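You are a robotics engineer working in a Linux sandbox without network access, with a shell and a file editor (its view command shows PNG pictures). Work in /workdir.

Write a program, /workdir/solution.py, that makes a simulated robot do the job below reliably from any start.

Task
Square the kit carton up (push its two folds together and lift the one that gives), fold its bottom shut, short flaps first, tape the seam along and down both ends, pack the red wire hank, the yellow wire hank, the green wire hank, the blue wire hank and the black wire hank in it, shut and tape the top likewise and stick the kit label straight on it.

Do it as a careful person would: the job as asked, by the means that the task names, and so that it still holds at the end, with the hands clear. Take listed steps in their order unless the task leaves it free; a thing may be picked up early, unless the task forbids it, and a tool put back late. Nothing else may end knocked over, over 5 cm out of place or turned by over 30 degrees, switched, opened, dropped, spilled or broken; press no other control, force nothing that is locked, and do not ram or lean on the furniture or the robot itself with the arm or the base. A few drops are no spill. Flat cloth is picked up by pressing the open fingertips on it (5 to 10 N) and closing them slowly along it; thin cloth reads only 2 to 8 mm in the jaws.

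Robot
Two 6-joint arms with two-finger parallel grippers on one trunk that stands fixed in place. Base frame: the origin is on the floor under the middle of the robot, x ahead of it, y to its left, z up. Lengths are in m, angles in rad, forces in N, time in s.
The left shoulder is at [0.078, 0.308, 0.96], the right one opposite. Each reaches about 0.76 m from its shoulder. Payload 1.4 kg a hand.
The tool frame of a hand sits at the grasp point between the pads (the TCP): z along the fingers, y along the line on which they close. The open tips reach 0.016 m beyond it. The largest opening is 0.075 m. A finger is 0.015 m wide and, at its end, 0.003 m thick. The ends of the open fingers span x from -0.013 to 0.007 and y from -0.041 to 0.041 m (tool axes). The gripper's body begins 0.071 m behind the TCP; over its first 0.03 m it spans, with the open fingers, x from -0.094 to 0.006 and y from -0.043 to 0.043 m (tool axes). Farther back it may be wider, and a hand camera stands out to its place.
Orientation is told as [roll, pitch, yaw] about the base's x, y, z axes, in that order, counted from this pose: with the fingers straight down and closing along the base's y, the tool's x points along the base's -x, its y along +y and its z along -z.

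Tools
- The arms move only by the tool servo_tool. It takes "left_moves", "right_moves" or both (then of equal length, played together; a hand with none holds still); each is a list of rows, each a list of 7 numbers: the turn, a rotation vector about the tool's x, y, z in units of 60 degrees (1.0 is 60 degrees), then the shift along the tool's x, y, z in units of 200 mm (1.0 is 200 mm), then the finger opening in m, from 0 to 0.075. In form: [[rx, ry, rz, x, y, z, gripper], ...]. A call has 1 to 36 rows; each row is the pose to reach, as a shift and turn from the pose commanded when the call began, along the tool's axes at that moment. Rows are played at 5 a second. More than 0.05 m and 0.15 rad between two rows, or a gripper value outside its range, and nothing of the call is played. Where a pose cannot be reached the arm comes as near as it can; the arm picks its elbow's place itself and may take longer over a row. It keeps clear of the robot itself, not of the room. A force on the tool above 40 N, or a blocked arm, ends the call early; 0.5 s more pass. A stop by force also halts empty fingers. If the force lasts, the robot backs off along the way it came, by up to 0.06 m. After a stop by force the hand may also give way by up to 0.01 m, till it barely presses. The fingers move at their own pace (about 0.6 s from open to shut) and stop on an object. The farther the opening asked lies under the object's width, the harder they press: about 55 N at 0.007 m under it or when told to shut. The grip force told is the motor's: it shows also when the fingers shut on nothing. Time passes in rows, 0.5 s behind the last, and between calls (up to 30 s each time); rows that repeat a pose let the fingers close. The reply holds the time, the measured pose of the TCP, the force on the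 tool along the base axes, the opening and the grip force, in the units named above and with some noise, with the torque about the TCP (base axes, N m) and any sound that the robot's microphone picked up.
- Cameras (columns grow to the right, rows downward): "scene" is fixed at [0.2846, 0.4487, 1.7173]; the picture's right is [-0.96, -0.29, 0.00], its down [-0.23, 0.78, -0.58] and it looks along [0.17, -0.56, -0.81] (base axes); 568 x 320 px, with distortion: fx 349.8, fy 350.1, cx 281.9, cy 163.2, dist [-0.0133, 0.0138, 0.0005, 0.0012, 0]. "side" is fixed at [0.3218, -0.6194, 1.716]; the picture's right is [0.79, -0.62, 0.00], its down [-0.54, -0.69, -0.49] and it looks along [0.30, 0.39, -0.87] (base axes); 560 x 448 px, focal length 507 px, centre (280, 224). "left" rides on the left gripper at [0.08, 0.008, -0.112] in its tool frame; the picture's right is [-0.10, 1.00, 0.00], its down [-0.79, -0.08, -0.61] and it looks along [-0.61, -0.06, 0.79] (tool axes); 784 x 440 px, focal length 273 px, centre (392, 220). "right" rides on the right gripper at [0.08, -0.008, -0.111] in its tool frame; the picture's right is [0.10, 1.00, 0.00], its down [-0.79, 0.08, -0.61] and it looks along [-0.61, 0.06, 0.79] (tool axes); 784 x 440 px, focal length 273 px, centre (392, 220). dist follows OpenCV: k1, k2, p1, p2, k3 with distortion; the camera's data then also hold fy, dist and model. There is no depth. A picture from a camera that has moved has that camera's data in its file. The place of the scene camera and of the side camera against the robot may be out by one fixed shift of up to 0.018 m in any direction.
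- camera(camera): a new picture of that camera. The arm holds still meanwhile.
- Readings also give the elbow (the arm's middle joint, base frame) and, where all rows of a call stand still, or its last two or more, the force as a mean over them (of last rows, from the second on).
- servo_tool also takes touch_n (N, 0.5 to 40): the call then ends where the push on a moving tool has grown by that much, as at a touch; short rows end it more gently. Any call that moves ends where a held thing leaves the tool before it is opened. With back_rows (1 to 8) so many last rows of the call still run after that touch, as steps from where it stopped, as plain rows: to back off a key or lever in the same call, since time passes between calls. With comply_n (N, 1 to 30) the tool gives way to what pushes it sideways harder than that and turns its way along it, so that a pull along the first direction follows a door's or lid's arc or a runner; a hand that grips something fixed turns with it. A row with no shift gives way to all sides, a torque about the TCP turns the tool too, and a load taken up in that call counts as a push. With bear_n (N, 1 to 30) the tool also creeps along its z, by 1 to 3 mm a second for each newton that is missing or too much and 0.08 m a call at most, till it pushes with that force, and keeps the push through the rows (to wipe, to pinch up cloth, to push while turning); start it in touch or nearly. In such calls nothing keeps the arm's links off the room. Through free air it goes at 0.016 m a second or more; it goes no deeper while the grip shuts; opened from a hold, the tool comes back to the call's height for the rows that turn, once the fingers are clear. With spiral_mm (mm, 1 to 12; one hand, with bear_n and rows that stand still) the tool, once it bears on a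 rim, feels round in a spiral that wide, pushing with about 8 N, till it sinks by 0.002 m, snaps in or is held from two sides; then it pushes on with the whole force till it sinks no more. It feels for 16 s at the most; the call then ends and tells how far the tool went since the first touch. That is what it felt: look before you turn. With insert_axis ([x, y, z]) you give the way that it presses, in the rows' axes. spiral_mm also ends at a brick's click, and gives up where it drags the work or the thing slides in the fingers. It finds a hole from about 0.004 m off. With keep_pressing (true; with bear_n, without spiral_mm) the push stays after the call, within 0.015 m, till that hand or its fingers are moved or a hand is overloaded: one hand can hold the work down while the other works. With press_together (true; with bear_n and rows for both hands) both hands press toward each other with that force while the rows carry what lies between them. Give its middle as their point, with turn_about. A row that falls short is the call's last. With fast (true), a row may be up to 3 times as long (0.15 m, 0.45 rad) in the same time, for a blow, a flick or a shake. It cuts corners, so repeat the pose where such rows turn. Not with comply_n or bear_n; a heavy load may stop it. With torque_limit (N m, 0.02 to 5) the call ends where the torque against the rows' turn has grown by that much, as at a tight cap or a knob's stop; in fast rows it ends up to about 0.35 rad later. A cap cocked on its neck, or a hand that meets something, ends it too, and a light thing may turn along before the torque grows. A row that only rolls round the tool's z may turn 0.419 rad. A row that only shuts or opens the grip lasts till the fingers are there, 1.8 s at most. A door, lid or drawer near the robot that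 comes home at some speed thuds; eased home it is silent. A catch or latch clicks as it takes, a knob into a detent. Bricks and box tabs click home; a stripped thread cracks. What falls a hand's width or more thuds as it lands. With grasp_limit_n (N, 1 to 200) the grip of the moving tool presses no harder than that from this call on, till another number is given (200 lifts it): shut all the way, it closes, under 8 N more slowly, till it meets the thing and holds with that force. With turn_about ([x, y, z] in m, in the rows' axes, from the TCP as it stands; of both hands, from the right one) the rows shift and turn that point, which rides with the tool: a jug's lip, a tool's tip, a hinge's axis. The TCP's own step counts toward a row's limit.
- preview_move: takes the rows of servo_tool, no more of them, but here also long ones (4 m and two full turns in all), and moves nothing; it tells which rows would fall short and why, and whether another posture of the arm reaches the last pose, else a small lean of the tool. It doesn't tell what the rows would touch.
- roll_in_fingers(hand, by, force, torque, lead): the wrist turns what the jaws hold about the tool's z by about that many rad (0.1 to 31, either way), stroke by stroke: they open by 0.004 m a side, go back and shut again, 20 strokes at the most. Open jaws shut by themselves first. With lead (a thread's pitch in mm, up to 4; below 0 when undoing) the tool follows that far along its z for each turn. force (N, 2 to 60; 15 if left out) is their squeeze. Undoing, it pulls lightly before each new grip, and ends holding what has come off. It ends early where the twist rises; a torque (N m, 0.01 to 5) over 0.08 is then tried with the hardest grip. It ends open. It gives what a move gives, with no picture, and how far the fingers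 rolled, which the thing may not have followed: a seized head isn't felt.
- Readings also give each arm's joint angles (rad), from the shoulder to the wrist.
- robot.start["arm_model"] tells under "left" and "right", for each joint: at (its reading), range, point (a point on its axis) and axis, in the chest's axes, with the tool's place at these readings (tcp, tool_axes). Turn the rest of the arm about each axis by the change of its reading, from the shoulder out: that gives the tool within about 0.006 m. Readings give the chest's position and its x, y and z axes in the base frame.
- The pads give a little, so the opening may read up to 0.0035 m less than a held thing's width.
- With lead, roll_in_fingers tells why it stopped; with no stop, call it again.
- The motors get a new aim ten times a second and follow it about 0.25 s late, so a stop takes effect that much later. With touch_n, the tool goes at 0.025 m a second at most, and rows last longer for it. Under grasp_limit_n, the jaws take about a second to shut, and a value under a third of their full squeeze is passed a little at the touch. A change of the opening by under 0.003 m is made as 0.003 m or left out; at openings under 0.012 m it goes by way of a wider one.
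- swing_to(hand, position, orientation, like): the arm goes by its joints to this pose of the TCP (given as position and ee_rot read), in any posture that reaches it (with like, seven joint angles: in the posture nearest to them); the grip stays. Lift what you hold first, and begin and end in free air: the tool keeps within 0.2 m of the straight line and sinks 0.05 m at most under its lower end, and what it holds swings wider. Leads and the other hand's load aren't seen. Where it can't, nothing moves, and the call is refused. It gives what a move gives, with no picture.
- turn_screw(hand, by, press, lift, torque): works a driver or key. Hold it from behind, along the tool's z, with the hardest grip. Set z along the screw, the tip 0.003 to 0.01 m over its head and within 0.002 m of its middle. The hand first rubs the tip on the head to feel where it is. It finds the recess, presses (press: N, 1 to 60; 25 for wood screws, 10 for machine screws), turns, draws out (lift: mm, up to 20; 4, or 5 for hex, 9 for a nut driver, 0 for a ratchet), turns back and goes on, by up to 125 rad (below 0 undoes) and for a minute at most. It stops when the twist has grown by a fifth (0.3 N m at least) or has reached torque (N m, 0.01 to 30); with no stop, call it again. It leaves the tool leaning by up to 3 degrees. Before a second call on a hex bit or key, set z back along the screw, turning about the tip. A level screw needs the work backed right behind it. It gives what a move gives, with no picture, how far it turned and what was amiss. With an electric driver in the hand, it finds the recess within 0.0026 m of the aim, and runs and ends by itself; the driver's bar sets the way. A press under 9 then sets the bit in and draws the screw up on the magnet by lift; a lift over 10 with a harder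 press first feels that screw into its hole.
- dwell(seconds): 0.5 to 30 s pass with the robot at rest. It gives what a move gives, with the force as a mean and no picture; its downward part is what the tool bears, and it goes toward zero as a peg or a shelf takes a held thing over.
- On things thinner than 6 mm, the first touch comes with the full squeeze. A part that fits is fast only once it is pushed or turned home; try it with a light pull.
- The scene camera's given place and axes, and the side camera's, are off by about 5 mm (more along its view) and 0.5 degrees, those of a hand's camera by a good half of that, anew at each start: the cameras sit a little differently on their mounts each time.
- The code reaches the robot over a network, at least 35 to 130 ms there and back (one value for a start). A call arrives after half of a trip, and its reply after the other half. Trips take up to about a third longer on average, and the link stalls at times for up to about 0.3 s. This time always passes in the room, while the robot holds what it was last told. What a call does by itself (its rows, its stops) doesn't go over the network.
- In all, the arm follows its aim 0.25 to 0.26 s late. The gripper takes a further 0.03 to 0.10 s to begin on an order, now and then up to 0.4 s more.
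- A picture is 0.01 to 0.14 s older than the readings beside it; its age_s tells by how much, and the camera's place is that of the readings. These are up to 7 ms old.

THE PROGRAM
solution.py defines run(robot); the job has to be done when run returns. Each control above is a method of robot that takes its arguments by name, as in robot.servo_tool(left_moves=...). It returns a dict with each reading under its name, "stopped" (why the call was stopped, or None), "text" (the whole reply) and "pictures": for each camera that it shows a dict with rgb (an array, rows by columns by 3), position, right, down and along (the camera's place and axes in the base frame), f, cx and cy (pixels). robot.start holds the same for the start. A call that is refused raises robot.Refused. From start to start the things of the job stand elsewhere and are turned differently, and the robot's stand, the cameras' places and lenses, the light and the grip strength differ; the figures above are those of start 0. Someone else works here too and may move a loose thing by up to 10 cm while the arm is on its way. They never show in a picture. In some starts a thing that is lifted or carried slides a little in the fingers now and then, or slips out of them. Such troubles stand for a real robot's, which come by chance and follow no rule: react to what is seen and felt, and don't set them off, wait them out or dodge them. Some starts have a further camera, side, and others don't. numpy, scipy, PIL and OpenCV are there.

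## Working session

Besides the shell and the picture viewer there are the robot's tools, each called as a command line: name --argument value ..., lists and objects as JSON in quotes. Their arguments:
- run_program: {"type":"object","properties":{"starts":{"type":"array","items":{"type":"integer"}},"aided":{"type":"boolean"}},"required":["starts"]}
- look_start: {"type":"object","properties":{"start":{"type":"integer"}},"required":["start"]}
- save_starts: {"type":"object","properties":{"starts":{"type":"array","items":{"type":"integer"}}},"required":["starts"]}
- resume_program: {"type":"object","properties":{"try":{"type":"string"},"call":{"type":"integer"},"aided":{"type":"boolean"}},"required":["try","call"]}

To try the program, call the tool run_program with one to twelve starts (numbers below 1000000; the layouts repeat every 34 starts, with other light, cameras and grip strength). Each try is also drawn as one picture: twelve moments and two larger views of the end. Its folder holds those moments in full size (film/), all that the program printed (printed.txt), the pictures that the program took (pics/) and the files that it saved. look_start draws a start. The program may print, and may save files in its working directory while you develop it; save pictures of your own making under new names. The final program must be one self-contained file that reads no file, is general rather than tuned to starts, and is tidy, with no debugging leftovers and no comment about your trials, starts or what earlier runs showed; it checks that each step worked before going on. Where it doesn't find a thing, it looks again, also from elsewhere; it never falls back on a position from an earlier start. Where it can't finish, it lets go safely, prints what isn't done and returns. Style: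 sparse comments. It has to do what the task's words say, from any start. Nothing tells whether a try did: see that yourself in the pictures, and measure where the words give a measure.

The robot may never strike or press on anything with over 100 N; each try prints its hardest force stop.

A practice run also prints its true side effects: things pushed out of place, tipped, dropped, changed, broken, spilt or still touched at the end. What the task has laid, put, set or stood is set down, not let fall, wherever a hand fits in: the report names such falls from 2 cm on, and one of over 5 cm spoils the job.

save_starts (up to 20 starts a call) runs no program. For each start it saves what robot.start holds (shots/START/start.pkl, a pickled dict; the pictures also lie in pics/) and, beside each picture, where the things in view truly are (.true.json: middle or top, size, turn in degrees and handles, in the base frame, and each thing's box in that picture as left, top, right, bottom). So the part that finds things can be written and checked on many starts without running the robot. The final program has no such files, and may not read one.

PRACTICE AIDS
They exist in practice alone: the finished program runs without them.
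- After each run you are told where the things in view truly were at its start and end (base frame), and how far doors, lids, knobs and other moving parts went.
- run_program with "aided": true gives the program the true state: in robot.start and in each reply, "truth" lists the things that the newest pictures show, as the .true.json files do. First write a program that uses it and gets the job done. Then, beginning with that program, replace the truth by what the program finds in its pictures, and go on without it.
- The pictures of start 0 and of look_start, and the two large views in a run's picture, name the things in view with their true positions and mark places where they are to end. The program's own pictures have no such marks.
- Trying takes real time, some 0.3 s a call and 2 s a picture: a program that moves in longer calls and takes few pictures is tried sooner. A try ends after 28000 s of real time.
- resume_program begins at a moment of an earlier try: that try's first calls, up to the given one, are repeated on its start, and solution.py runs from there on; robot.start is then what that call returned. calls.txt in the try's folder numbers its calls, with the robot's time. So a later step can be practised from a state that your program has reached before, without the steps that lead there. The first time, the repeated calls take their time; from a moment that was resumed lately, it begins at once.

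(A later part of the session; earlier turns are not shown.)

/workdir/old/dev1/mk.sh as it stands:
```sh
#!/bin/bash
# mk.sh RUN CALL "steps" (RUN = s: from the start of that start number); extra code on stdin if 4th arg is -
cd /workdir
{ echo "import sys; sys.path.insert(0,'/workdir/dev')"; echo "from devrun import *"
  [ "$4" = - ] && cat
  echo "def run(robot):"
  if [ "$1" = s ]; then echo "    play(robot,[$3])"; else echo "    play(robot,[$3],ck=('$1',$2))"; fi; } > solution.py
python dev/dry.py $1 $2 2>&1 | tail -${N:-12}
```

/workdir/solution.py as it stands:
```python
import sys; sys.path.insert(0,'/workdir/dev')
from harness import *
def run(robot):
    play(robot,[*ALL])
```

```bash
cd /workdir; ls; wc src/*.py; cat dev/mk.sh
```

```text
dev
old
out
pics
runs
shots
solution.py
src
src_085
src_086
src_090
src_091
src_093
src_098
src_100
src_103
start0
  1097   7273  59161 src/job.py
   163    728   5110 src/kin.py
   193   1097   8965 src/motion.py
   630   3875  31568 src/see.py
  2083  12973 104804 total
#!/bin/bash
# mk.sh RUN CALL "steps" [-]  (RUN = s: from the start); extra code on stdin if the last arg is -
cd /workdir
{ echo "import sys; sys.path.insert(0,'/workdir/dev')"; echo "from harness import *"
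  [ "${@: -1}" = - ] && cat
  echo "def run(robot):"
  if [ "$1" = s ]; then echo "    play(robot,[$2])"; else echo "    play(robot,[$3],ck=('$1',$2))"; fi; } > solution.py
python -c "import solution" && python -m pyflakes src/job.py 2>/dev/null | grep -v "import \*\|may be undefined"; true
```

```bash
cd /workdir; sed -n 1,520p src/job.py
```

```text
from contextlib import suppress
from itertools import product
from see import *

TIP = vec(-0.003, 0, 0.016)
SAFE, THINNEST = 0.96, 0.012
ROLLER, GRIP = vec(0.105, -0.062, 0.028), vec(-0.095, -0.026, 0.026)
SLOTS = (-0.027, 0.038, 0.035), (-0.027, -0.038, 0.035), (0.03, 0.038, 0.035), (0.03, -0.038, 0.035), (0, 0.02, 0.052)
SURVEY = {'left': [(-0.5, 0.5, 1.1, 1.3, 0.1, -0.7), (0, 0.4, 1.6, 1.3, 0.7, 0.3), (-0.8, -0.2, 2.1, 0.5, -0.3, 0.8),
                   (-0.3, 0.6, 1.2, 1.2, 0.4, 1.5), (-0.8, 0.1, 1.8, 1.2, -0.4, 1.7)],
          'right': [(0.3, 0.6, 1.2, 1.3, -0.1, 0.2), (0.4, 0.1, 1.9, 1.1, 0.2, 1), (-0.4, -0.1, 2, 1.4, -0.8, 1.9),
                    (0.2, 0.5, 1.6, 1.2, -0.9, -0.1), (0.5, 0, 1.9, 0.4, 0.4, -1.1)]}


def tip(p, R, g=None, push=None, finger=0):
    """Waypoint with the fingertips' middle at p, or the tip of the finger on that side of the tool's y."""
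    return p - R @ (TIP + finger * (g or 0) / 2 * Y), R, g, push


def tip_of(hand, finger=0):
    return hand.pos + hand.rot @ (TIP + finger * hand.opening / 2 * Y)


def hand_points(g):
    """Points on the fingers, the gripper's body and the camera, in tool axes."""
    fingers = [(x, side * (g / 2 + 0.003 + 0.028 * k), 0.016 - 0.08 * k) for k in np.linspace(0, 1, 7) for side in (-1, 1)
               for x in np.linspace(0.006, -0.012 - 0.07 * k, 3)]
    body = [(x, y, z) for x in (-0.094, -0.044, 0.006) for y in (-0.043, 0, 0.043) for z in (-0.071, -0.1, -0.19)]
    camera = [(x, y, z) for x, z in ((0.035, -0.115), (0.065, -0.113), (0.097, -0.099), (0.112, -0.118)) for y in (-0.025, 0.025)]
    return np.array(fingers + body + camera)


def room(p, R, g, blocks):
    """How far the hand keeps from these blocks."""
    return clearance(p + hand_points(g) @ R.T, blocks).min()


def facing(toward, lean):
    """The hand leaning that way, its fingers closing across it."""
    return tool_axes(leaning(toward, lean), x=-toward)


def on_handle(lean=40):
    """The hand's axes in those of the tape gun."""
    return tool_axes(leaning(X, lean), y=Y)


def flat_at(middle, angle):
    return Carton('lying', middle, angle, walls=2, give=(0.5, 0.1, 0.1))


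def at_wall(hand, middle, ahead, gap=0.0, squeeze=0.0):
    """Waypoint with the fingertips at the box's long wall on the hand's side."""
    inward = -hand.sign * cross(Z, ahead)
    return tip(middle - (WIDE / 2 + 0.004 + gap) * inward, tool_axes(leaning(inward, 44) + 0.35 * ahead, x=-ahead), 0, squeeze * inward)


def at_folds(flat, g):
    """The left fingertips behind the low fold and the right ones, open by g, behind the raised one."""
    c, u, v = flat.origin, *flat.axes.T[:2]
    stop = tool_axes(leaning(u, 23) + 0.2 * v, y=-u) @ turn(Z, -0.1)
    ram = tool_axes(leaning(-u, 25) + 0.2 * v, y=-u) @ turn(Z, 0.1)
    return (c - 0.186 * u, stop, 0), (c + (0.186 + g / 2) * u + 0.003 * Z, ram, g)


def sheet(half, angle=0.0, count=11):
    """Points all over a level rectangle."""
    steps = np.linspace(-1, 1, count)
    return np.array([(a * half[0], b * half[1], 0) for a in steps for b in steps]) @ turn(Z, -angle)


def short_of(value, wanted):
    return np.maximum(wanted - value, 0)


def range_from(hand, p):
    return np.linalg.norm((p - hand.arm.base)[..., :2], axis=-1)


def seam_at(hand, p, upright):
    """The seam's direction along which that hand can work the gun at p."""
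    return turn(Z, -rad(15 if upright else 24)) @ hand.arm.outward(p)


def roller_drift(along):
    """How far the gun's weight carries the roller aside from where the arm reads it."""
    return 0.03 * (0.05 - along)


class Job:
    def __init__(self, rig):
        self.rig, self.eyes = rig, Eyes(rig)
        self.left, self.right = self.hands = rig.hands
        self.opening_place = self.bench = self.berth = self.spot = None
        self.gun_rest = self.gun_hand = self.to_roller = self.hold = None
        self.gun_fell, self.trim = False, 0

    def home(self, hand):
        return vec(0.3, 0.3 * hand.sign, 1.0), DOWN, None

    def make_way(self, hand, p, height=SAFE):
        """Take the hand well aside of p, where the other one is to work."""
        aside = vec(0.29, hand.sign * max(0.3, hand.sign * p[1] + 0.32), 1.0)
        self.fly({hand: (aside, facing(hand.arm.outward(aside), 0), None)}, height)

    def gaze(self, hand, p, distance=0.27):
        """Waypoint from which the hand's camera has p in plain view."""
        for lean in (35, 25, 15, 5, -5, -15):
            R = facing(hand.arm.outward(p), lean)
            if room(p - distance * R[:, 2], R, 0, TRUNK) > 0.025:
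                break
        return p - distance * R[:, 2], R, 0

    def fly(self, goals, height=SAFE):
        """Rise to that height, then go to the goals."""
        self.rig.travel({h: [(at_height(h.p, max(h.p[2], height)), None, None), goal] for h, goal in goals.items()})

    def over(self, hand, p, R, g, height):
        self.fly({hand: (at_height(p, height), R, g)}, height)

    def overlook(self, p, distance):
        self.fly({h: self.gaze(h, at_height(p, TABLE + 0.08) + 0.07 * h.sign * Y, distance) for h in self.hands})

    def locate(self, *shapes, turns=(0,)):
        """Fit the carton in the first of these shapes. If that fails, seek it from farther off and return False."""
        shapes = shapes or [self.eyes.carton]
        if self.eyes.see_carton(shapes[0], turns):
            return True
        for p, distance in ((shapes[0].origin, 0.3), (self.bench, 0.34)):
            self.overlook(p, distance)
            if self.eyes.find_carton(shapes):
                return False
        raise Failed('the carton is not to be seen as it should be')

    def confirm(self, goals, height=SAFE, tol=0.02):
        """Go to the goals and look: True if the carton is where it was thought to be."""
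        before = self.eyes.carton
        self.fly(goals, height)
        at_once = self.locate()
        if before.gap(self.eyes.carton) > tol:
            return False
        if not at_once:
            self.fly(goals, height)
        return True

    def survey(self):
        rig, eyes = self.rig, self.eyes
        shots = [(name, picture, 0) for name, picture in rig.robot.start['pictures'].items()]
        for aside in (0, 0.15, -0.15):
            for k in range(5):
                rig.travel({h: [(*h.arm.tcp(SURVEY[h.side][k] + aside * np.eye(6)[0]), 0)] for h in self.hands}, hold=2)
                shots += [eyes.shoot(side) for side in SIDES]
            rig.travel({h: [self.home(h)] for h in self.hands})
            if eyes.survey(shots + [eyes.shoot(name) for name in eyes.fixed]):
                return
            shots = []
        raise Failed('carton, tape gun and label are not all to be seen')

    def best_place(self, wish, outline, limits=lambda p: 0):
        """The place p near wish where outline(p) keeps clear of gun, feeder and leaflet, and the limits are least passed."""
        places = GRID[::2, ::2][near(wish, 0.18)[::2, ::2]] + TABLE * Z
        outlines = np.array([outline(p) for p in places])
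        lacks = sum(short_of(clearance(outlines, [thing]).min(1), 0.015) for thing in self.eyes.fixtures()) + limits(places)
        return places[np.argmin(np.linalg.norm((places - wish)[:, :2], axis=1) + 8 * lacks)]

    def plan(self):
        """Choose where to open the carton, to stand it up (bench), to fill it (berth) and to tape it (spot)."""
        front, L, R = max(self.eyes.front, 0.23), self.left, self.right
        hands = np.vstack([p + (hand_points(g) - TIP) @ rot.T for p, rot, g in at_folds(flat_at(0 * X, -np.pi / 2), 0.011)]) - TABLE * Z
        flat = np.vstack([sheet((0.115, 0.17)), hands[hands[:, 2] < 0.1], sheet((0.115, 0.03)) + 0.22 * Y + 0.06 * Z])
        self.opening_place = self.best_place(vec(0.45, -0.23, 0), lambda p: p + flat,
                                             lambda p: short_of(p[:, 0], front + 0.09) + short_of(p[:, 1], -0.28))
        box = np.array([r * az(a * np.pi / 16) for a in range(32) for r in (0.05, 0.125)])
        self.bench = self.best_place(vec(0.4, -0.13, 0), lambda p: p + box, lambda p: short_of(p[:, 0], front + 0.1))
        self.berth = self.best_place(vec(0.41, -0.1, 0), lambda p: p + box,
                                     lambda p: short_of(p[:, 0], front + 0.1) + short_of(0.55, range_from(L, p)) / 4)
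        taped = np.vstack([sheet((0.11, 0.08)), sheet((0.04, 0.03)) + 0.135 * X])
        self.spot = self.best_place(vec(0.46, -0.14, 0), lambda p: p + taped @ turn(Z, -heading(seam_at(R, p, True))), lambda p: (
            short_of(p[:, 0], front + 0.1) + short_of(p[:, 0], 0.45) / 3 + short_of(-0.07, p[:, 1])
            + 0.8 * np.abs(range_from(R, p) - 0.442) + 2 * short_of(clearance(p + 0.135 * X, self.eyes.board), 0)))
        print('plan', self.opening_place, self.bench, self.berth, self.spot)

    def work_area(self):
        flat = self.eyes.carton
        turning = wrap(-np.pi / 2 - flat.state[2])
        swept = [block(flat.origin + k * (self.opening_place - flat.origin), SAFE, az(flat.state[2] + k * turning), (0.175, 0.12))
                 for k in np.linspace(0, 1, 6)]
        return swept + [block(self.opening_place + 0.02 * Y, SAFE, X, (0.125, 0.19))] + [
            block(p, SAFE, radius=0.125) for p in (self.bench, self.berth, self.spot)]

    def hank_grip(self, hand, p, blocks):
        """The hand's pose across a hank at p that keeps clearest of the blocks; None if there is none."""
        options = []
        for lean, angle in product((-24, -12, 0, 12, 24, 36, 44), rad(np.arange(-105, 106, 15))):
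            toward = turn(Z, angle) @ hand.arm.outward(p)
            at, R = tip(at_height(p, TABLE + 0.005 + 0.00013 * abs(lean)) + 0.00025 * lean * toward, facing(toward, lean))[:2]
            if min(hand.arm.ik(at + up * Z, R)[1] for up in (0, 0.08)) > 0.04:
                free = min(room(at, R, OPEN, blocks), room(at, R, 0.035, blocks), 2 * room(at, R, OPEN, TRUNK) - 0.02, 0.025)
                if free > -0.004:
                    options.append((free - 0.003 * abs(angle) - 0.0002 * abs(lean) - 0.003 * (lean < 0), at, R))
        return max(options, key=lambda o: o[0])[1:] if options else None

    def find_hank(self, colour, hand):
        """Look for it from where the hand is; then from elsewhere, which gives False."""
        eyes = self.eyes
        if eyes.see_hank(colour, [hand.side]):
            return True
        for left, right in (((0.45, 0.25), (0.5, -0.1)), ((0.6, 0.1), (0.6, -0.25)), ((0.35, 0.05), (0.4, -0.35))):
            if eyes.see_hank(colour, eyes.fix):
                return False
            self.fly({h: self.gaze(h, at_height(p, TABLE), 0.32) for h, p in zip(self.hands, (left, right))})
        if eyes.see_hank(colour, eyes.fix):
            return False
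        raise Failed(f'the {colour} hank is not to be seen')

    def draw_in(self, hand, colour, height):
        """Drag a hank that is too far off or too hemmed in for a grip nearer under a fingertip."""
        p, blocks, options = at_height(self.eyes.hanks[colour], TABLE + 0.024), self.eyes.blocks(colour), []
        for angle, roll in product(rad([0, -20, 20, -40, 40]), (1, -1)):
            out = turn(Z, angle) @ hand.arm.outward(p)
            pose = tip(p + 0.01 * out, tool_axes(leaning(out, 54), x=roll * hand.sign * cross(Z, out)))[:2]
            lacks = short_of(room(*pose, 0, blocks), 0.01) + short_of(hand.arm.ik(*pose)[1], 0.03)
            options.append((lacks + 0.003 * abs(angle) + 0.002 * (roll < 0), out, pose[1]))
        _, out, R = min(options, key=lambda o: o[0])
        self.over(hand, *tip(p - 0.06 * out, R, 0)[:3], height)
        self.land({hand: (p + 0.01 * out, R, 0)})
        self.rig.move({hand: [tip(p - back * out - 0.006 * Z, R, 0, -2 * Z) for back in (-0.006, 0.08)]}, step=0.01)
        self.rig.go(hand, hand.p + 0.06 * Z)
        self.fly({hand: self.gaze(hand, p - 0.05 * out, 0.22)}, height)
        self.find_hank(colour, hand)

    def take_hank(self, colour, height):
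        """Grip it, with the left hand if that reaches it; gives the hand."""
        rig, eyes, (L, R) = self.rig, self.eyes, self.hands
        end = []
        for _ in range(10):
            seen = eyes.hanks[colour]
            hand, other = (L, R) if range_from(L, seen) < max(0.62, range_from(R, seen)) else (R, L)
            if other.p[2] < height or (other.p - seen)[1] * other.sign < 0.25:
                self.make_way(other, seen, height)
            grip = self.hank_grip(hand, seen, eyes.blocks(colour) + end)
            if not grip:
                self.draw_in(hand, colour, height)
                continue
            p, rot = grip
            self.over(hand, p, rot, OPEN, height)
            rig.go(hand, p + 0.07 * Z)
            rig.settle(hand)
            if not self.find_hank(colour, hand) or norm(eyes.hanks[colour] - seen) > 0.02:
                continue
            print('hank moved', eyes.hanks[colour] - seen)
            p = p + (eyes.hanks[colour] - seen) * LEVEL
            if not end:
                end = eyes.views[hand.side].wire_end(colour, eyes.hanks[colour])
                print('end', end, room(p, rot, OPEN, end))
                if room(p, rot, OPEN, end) < 0.016:
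                    continue
            rig.go(hand, p + 0.03 * Z, step=0.02)
            rig.settle(hand)
            rig.go(hand, p, step=0.012)
            rig.go(hand, g=0, hold=3)
            if THINNEST < hand.opening < 0.03 or hand.opening > 0.042:
                rig.go(hand, p + 0.04 * Z)
                if hand.opening > THINNEST:
                    return hand
                rig.go(hand, p + 0.01 * Z)
            rig.go(hand, g=OPEN, hold=2)
            rig.go(hand, p + 0.07 * Z)
            self.find_hank(colour, hand)
            end = []
        raise Failed(f'the {colour} hank cannot be gripped')

    def parking_place(self, hand, colour, area):
        eyes, L = self.eyes, self.left
        places = GRID[::2, ::2].reshape(-1, 3) + HANK_Z * Z
        x, y = places.T[:2]
        lacks = (short_of(clearance(places, area), 0.04) + short_of(x, max(eyes.front + 0.04, 0.29)) + short_of(eyes.side - 0.04, y)
                 + short_of(0.6, range_from(hand, places)) + short_of(0.6, range_from(L, places)) + short_of(range_from(L, places), 0.25))
        crowding = short_of(clearance(places, eyes.blocks(colour)), 0.065)
        return places[np.argmin(30 * lacks + 10 * crowding + np.linalg.norm(places - eyes.hanks[colour], axis=1) + 2 * short_of(0.45, range_from(L, places)))]

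    def park(self, hand, colour, area, height):
        """Set the held hank down outside the area, near the left hand, or else where it was. True if it is parked."""
        rig, eyes = self.rig, self.eyes
        wanted = self.parking_place(hand, colour, area)
        for place in (wanted, eyes.hanks[colour]):
            grip = self.hank_grip(hand, place, eyes.blocks(colour))
            if not grip:
                continue
            if hand is self.right:
                self.make_way(self.left, place, height)
            p, R = grip
            self.over(hand, p, R, None, height)
            rig.go(hand, p + 0.03 * Z)
            rig.settle(hand)
            rig.go(hand, p + 0.002 * Z, step=0.012)
            if hand.pos[2] < p[2] + 0.02:
                rig.go(hand, g=OPEN, hold=2)
                rig.go(hand, p + 0.07 * Z)
                eyes.hanks[colour] = place
                self.find_hank(colour, hand)
                print('parked', colour, place, eyes.hanks[colour])
                return norm(eyes.hanks[colour] - wanted) < 0.03
        raise Failed(f'the {colour} hank cannot be set down')

    def clear_hanks(self):
        """Lay the hanks that are in the carton's way, or far off, where the left hand has them near."""
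        hanks, area = self.eyes.hanks, self.work_area()
        for colour in set(COLOURS) - set(hanks):
            self.find_hank(colour, self.left)
        for colour in sorted(COLOURS, key=lambda c: -hanks[c][1]):
            for _ in range(4):
                if clearance(hanks[colour], area) > 0.03 and range_from(self.left, hanks[colour]) < 0.62:
                    break
                if self.park(self.take_hank(colour, 0.87), colour, area, 0.87):
                    break

    def flat_in_place(self):
        flat = self.eyes.carton
        return abs(wrap(flat.state[2] + np.pi / 2)) < rad(8) and norm(self.opening_place - flat.origin) < 0.02

    def slide_flat(self):
        """Slide the flat carton, under one or two fingertips, toward where both hands can squeeze it."""
        rig, eyes, L, R = self.rig, self.eyes, self.left, self.right
        start, angle = eyes.carton.origin, eyes.carton.state[2]
        turning = wrap(-np.pi / 2 - angle)
        hands = self.hands if range_from(L, start + 0.085 * Y) < 0.65 else [R]
        share = rad(50) / max(abs(turning), rad(50)) if len(hands) > 1 else 0
        turning *= share
        swept = [(k, sheet((0.17, 0.115), angle + k * (turning + stray))) for k in (0.4, 0.7, 1) for stray in rad([-8, 8])]
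        end = self.best_place(self.opening_place, lambda p: np.vstack([start + k * (p - start) + points for k, points in swept]))
        if norm(end - start) < 0.02 and abs(turning) < rad(8):
            end = self.opening_place

        def touch(hand, k, up=0.0):
            p = start + k * (end - start) + (0.008 + up) * Z + 0.09 * (len(hands) - 1) * hand.sign * az(np.pi / 2 + (k - 0.5) * turning)
            return p, facing(turn(Z, -hand.sign * skew[hand]) @ hand.arm.outward(p), 40), 0
        skew = {h: 0 for h in hands}
        for h in hands:
            while skew[h] < 1.2 and min(room(*tip(*touch(h, k))[:3], TRUNK) for k in (0, 0.6, 1.2)) < 0.025:
                skew[h] += 0.2
        if not self.confirm({h: tip(*touch(h, 0, 0.1)) for h in hands}, 0.9):
            return
        self.land({h: touch(h, 0) for h in hands})
        beyond = {h: 0.1 + 0.011 / max(norm(touch(h, 1)[0] - touch(h, 0)[0]), 0.01) for h in hands}
        rig.move({h: [tip(*touch(h, k), -8 * Z) for k in np.linspace(0, 1 + beyond[h], 7)] for h in hands}, step=0.012, hold=2)
        rig.move({h: [(h.p + 0.03 * Z, None, None)] for h in hands}, step=0.015)
        rig.travel({h: [self.gaze(h, end + 0.06 * h.sign * Y)] for h in hands})
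        self.locate(flat_at(end, angle + turning), turns=rad([0, -25, 25]))

    def land(self, goals):
        """Lower the fingertips till they bear on what lies at about these points."""
        self.rig.move({h: [tip(p + 0.02 * Z, R, g)] for h, (p, R, g) in goals.items()})
        depth = {h: 0.002 for h in goals}
        while depth:
            self.rig.move({h: [tip(goals[h][0] - d * Z, *goals[h][1:])] for h, d in depth.items()}, step=0.004)
            depth = {h: d + 0.005 for h, d in depth.items() if h.pos[2] - h.p[2] < 0.006 and d < 0.014}

    def square_up(self):
        gaps = [0.011, 0.014, 0.011, 0.008, 0.016, 0.005]
        for _ in range(25):
            if not self.flat_in_place():
                self.slide_flat()
            elif self.confirm(dict(zip(self.hands, [tip(p + 0.1 * Z, R, g) for p, R, g in at_folds(self.eyes.carton, gaps[0])])), 0.85, 0.007):
                if self.squeeze_open(gaps.pop(0)):
                    return
                self.locate()
                if not gaps:
                    break
        raise Failed('the carton does not open')

    def squeeze_open(self, g):
        """Push the folds together and lift the raised one. The rear finger on the table sets the height of the other."""
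        rig, L, R, (u, v) = self.rig, self.left, self.right, self.eyes.carton.axes.T[:2]
        (a, stop, _), (b, ram, _) = at_folds(self.eyes.carton, g)
        steep = turn(v, rad(20)) @ stop
        self.land({L: (a, steep, 0), R: (b, ram, g)})
        fold, r0 = tip_of(L), R.pos

        def span():
            return (tip_of(R, 1) - tip_of(L)) @ u
        for _ in range(8):
            before = span()
            fold = fold + u * ((tip_of(L) - fold) @ u + np.clip(before - 0.335, 0.006, 0.02))
            rig.move({L: [tip(fold, steep, 0, 4 * u - 3 * Z)], R: [(r0, ram, g, -4 * Z)]}, step=0.008)
            if before - span() < 0.003 and span() < 0.348:
                break
        l0, r0, corner = tip(at_height(tip_of(L), fold[2]), stop)[0], at_height(R.pos, r0[2]), tip_of(R, 1)

        def anchor(force):
            return l0, stop, 0, min(force, 18) * u - 6 * Z

        def lift(angle, force):
            return r0 + WIDE * (np.cos(rad(angle)) * u + np.sin(rad(angle)) * Z - u), ram, g, -force * u
        rig.move({L: [anchor(2), anchor(8)], R: [(r0, ram, g, -4 * Z), (r0, ram, g, -8 * u - 4 * Z)]}, swing=0.06)
        flat = span()
        for force, angle in ((15, 0), (20, 2), (21, 6), (20, 10), (14, 18), (8, 27)):
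            rig.move({L: [anchor(force)], R: [lift(angle, force)]})
            print('span', flat, span())
            if span() < flat - 0.016 and angle < 3:
                break
        if angle > 20 and span() < flat - 0.011:
            rig.move({L: [anchor(2)] * 7, R: [lift(40, 4)] + [lift(a, 1) for a in (55, 70, 85, 70, 55, 42)]})
            self.break_creases(u, corner - WIDE * u, l0 + stop @ TIP, stop)
            return True
        rig.move({L: [anchor(5), anchor(0)], R: [lift(min(angle, 5), 5), lift(0, 0)]}, step=0.015)
        rig.move({L: [(l0 - 0.008 * u + 0.01 * Z, stop, 0), (l0 - 0.015 * u + 0.1 * Z, stop, 0)],
                  R: [(r0 + 0.012 * u + 0.004 * Z, ram, g), (r0 + 0.025 * u + 0.1 * Z, ram, g)]}, step=0.015)
        return False

    def break_creases(self, u, hinge, fold, stop):
        """Lay the tube over the other way, so that it springs back to square."""
        rig, L, R = self.rig, self.left, self.right
        v = cross(Z, u)

        def cap(angle, back=0.044, up=0.0, lean=30, push=None):
            corner = at_height(hinge, TABLE + 2 * BOARD) + WIDE * (np.cos(rad(angle)) * u + np.sin(rad(angle)) * Z)
            return tip(corner - back * u + up * Z, tool_axes(leaning(-u, lean) + 0.2 * v, y=-u), 0.05, push, 1)
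        stop = turn(v, -rad(14)) @ stop
        rig.move({L: [tip(fold, stop, 0, -5 * Z)], R: [(R.p + 0.03 * u, None, None), cap(40, -0.01, 0.04), cap(40, 0.006, 0.035)]})
        rig.settle(R)
        rig.move({R: [cap(28, 0.02)]}, step=0.02)
        rig.move({R: [cap(32, 0.055), cap(42, 0.058), cap(55, 0.056), cap(70, 0.052), cap(85, 0.046, push=-2 * u),
                      cap(97, push=-2 * u - 5 * Z), cap(99, push=-13 * Z)]}, step=0.02)
        rig.move({L: [tip(fold - back * u + up * Z, stop) for back, up in ((0.02, 0.015), (0.1, 0.16), (0.2, 0.2))]})
        rig.move({R: [cap(a, lean=lean, push=-f * Z) for a, lean, f in ((110, 25, 9), (120, 15, 6), (130, 3, 3), (138, 3, 3))]}, step=0.02)
        rig.call('dwell', seconds=8)
        rig.move({R: [cap(a, lean=3, push=-3 * Z) for a in (130, 115, 100, 93)] + [cap(90, up=0.05, lean=3)]}, step=0.02)
        self.eyes.carton = Carton('lying', hinge - LONG / 2 * u, heading(u), give=(15, 3, 3))

    def stand_up(self):
        """Take the lying tube by its upper near flap and set it down on its other end."""
        rig, R = self.rig, self.right
        rig.move({R: [(R.p + 0.05 * Z, None, None)]})
        self.locate()
        for _ in range(5):
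            tube = self.eyes.carton
            if tube.rest == 'inverted':
                return
            u = tube.along(-Y)
            v = cross(Z, u)

            def pitch(angle):
                return turn(u, -rad(angle)) @ tool_axes(v, x=u)
            back = -0.05 * pitch(30)[:, 2]
            for aside in (0.02, 0, -0.02, -0.04, -0.06):
                grip = tube.origin + aside * u + WIDE / 2 * np.cos(tube.state[3]) * tube.axes[:, 0] - 0.1 * v + 0.158 * Z
                if min(room(grip + back + up * Z, pitch(angle), 0.05, TRUNK) for up, angle in ((0, 30), (0.08, 60))) > 0.012:
                    break
            if not self.confirm({R: (grip + back + 0.08 * Z, pitch(60), 0.05)}):
                continue
            rig.go(R, grip + back, pitch(30))
            rig.settle(R)
            rig.go(R, grip)
            rig.go(R, g=0, hold=4)
            top = self.bench + vec(0.07, -aside, 0.22)
            hang = turn(Z, -heading(v)) @ pitch(90)
            rig.move({R: [(grip + 0.06 * Z, pitch(45), 0), (top + vec(-0.09, 0, 0.06), hang, 0)]}, hold=2)
            rig.move({R: [(top + vec(-0.035, 0, 0.025), hang, 0), (top, hang, 0)]}, step=0.01)
            rig.go(R, g=0.04, hold=3)
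            rig.go(R, top + 0.08 * Z)
            self.locate(Carton('inverted', self.bench, -np.pi / 2), tube)
        raise Failed('the carton cannot be stood up')

    def hinge_height(self):
        return TABLE + HIGH + (FLAP - 0.003 if self.eyes.carton.rest == 'inverted' else 0)

    def finger_on_flap(self, hand, c, across, half, angle, force=0.0, out=0.0, up=0.0):
        inward = -hand.sign * across
        along = Z * np.cos(rad(angle)) + inward * np.sin(rad(angle))
        normal = inward * np.cos(rad(angle)) - Z * np.sin(rad(angle))
        ahead = cross(across, Z)
        R = tool_axes(leaning(inward, np.interp(angle, (93, 120, 153), (32, 18, 6))) + 0.28 * ahead, x=-ahead)
        p = c - (half + out) * inward + 0.054 * along - 0.005 * normal + up * Z
        if range_from(hand, p) > 0.55:
            R = hand.arm.eased(tip(p, R)[0], R, spare=0.15)
        return tip(p, R, 0, force * normal)

    def way_round(self, start, end):
        """Poses (x, y, heading) from start to end in which the box keeps clear of all else."""
        blocks, options = self.eyes.fixtures() + self.eyes.hank_blocks(), []
        for shift, share in product(sheet((0.08, 0.08), count=5), (0.5, 0, 1)):
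            via = start + (end - start) * (0.5, 0.5, share) + shift
            way = np.vstack([np.linspace(start, via, 6), np.linspace(via, end, 6)[1:]])
            free = clearance(np.array([at_height(pose, TABLE) + sheet((0.1, 0.07), pose[2], 9) for pose in way]), blocks).min(1)
            lacks = (short_of(free.min(), min(0.03, free[0], free[-1])) + short_of(via[0], min(self.eyes.front + 0.1, start[0], end[0]))
                     + short_of(0.52, range_from(self.right, via)) * (norm(shift) > 0))
            options.append((10 * lacks + norm(shift) + 0.02 * abs(share - 0.5), way[1:]))
        return min(options, key=lambda o: o[0])[1]

    def shove_box(self, place, seam):
        """Slide the box between two fingertips, as its long flaps lie too low for a grip."""
        rig, (c, ahead, _) = self.rig, self.lid()
        if not self.confirm({h: at_wall(h, c + 0.08 * Z, ahead, 0.06) for h in self.hands}):
            return
        c, ahead, _ = self.lid()
        turning = wrap(heading(seam) - heading(ahead), np.pi)
        start, end, turned = c - 0.03 * Z, at_height(place, c[2] - 0.03), turn(Z, turning) @ ahead
        rig.move({h: [at_wall(h, start, ahead, 0.02)] for h in self.hands})
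        rig.settle(*self.hands)
        rig.move({h: [at_wall(h, start, ahead), at_wall(h, start, ahead, 0, 5), at_wall(h, end, turned, 0, 5)] for h in self.hands}, step=0.006, hold=2)
        rig.move({h: [at_wall(h, end, turned, 0, 1), at_wall(h, end, turned, 0.025), at_wall(h, end + 0.11 * Z, turned, 0.06)] for h in self.hands}, step=0.015)
        self.eyes.carton.state[:3] = *place[:2], self.eyes.carton.state[2] + turning
        self.locate()

    def carry_box(self, place, seam, exactly=False):
        """Carry the open box by a long flap till it stands at that place, its seam that way."""
        rig, eyes, L, R = self.rig, self.eyes, self.left, self.right

        def on_flap(middle, along, up=0.0, g=None):
            bent = turn(along, -eyes.carton.bend(cross(eyes.carton.along(seam + az(rad(70))), Z)))
            return at_height(middle, self.hinge_height() + up) + (WIDE / 2 + 0.002) * cross(along, Z) + 0.056 * bent @ Z, bent @ facing(along, 20), g

        def as_found(*args):
            return on_flap(eyes.carton.origin, eyes.carton.along(seam + az(rad(70))), *args)
        for _ in range(7):
            way = place - eyes.carton.origin
            off = norm(way), abs(wrap(eyes.carton.state[2] - heading(seam), np.pi))
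            if np.less(off, (0.014, 0.08) if exactly else (0.035, 0.28)).all():
                return
```

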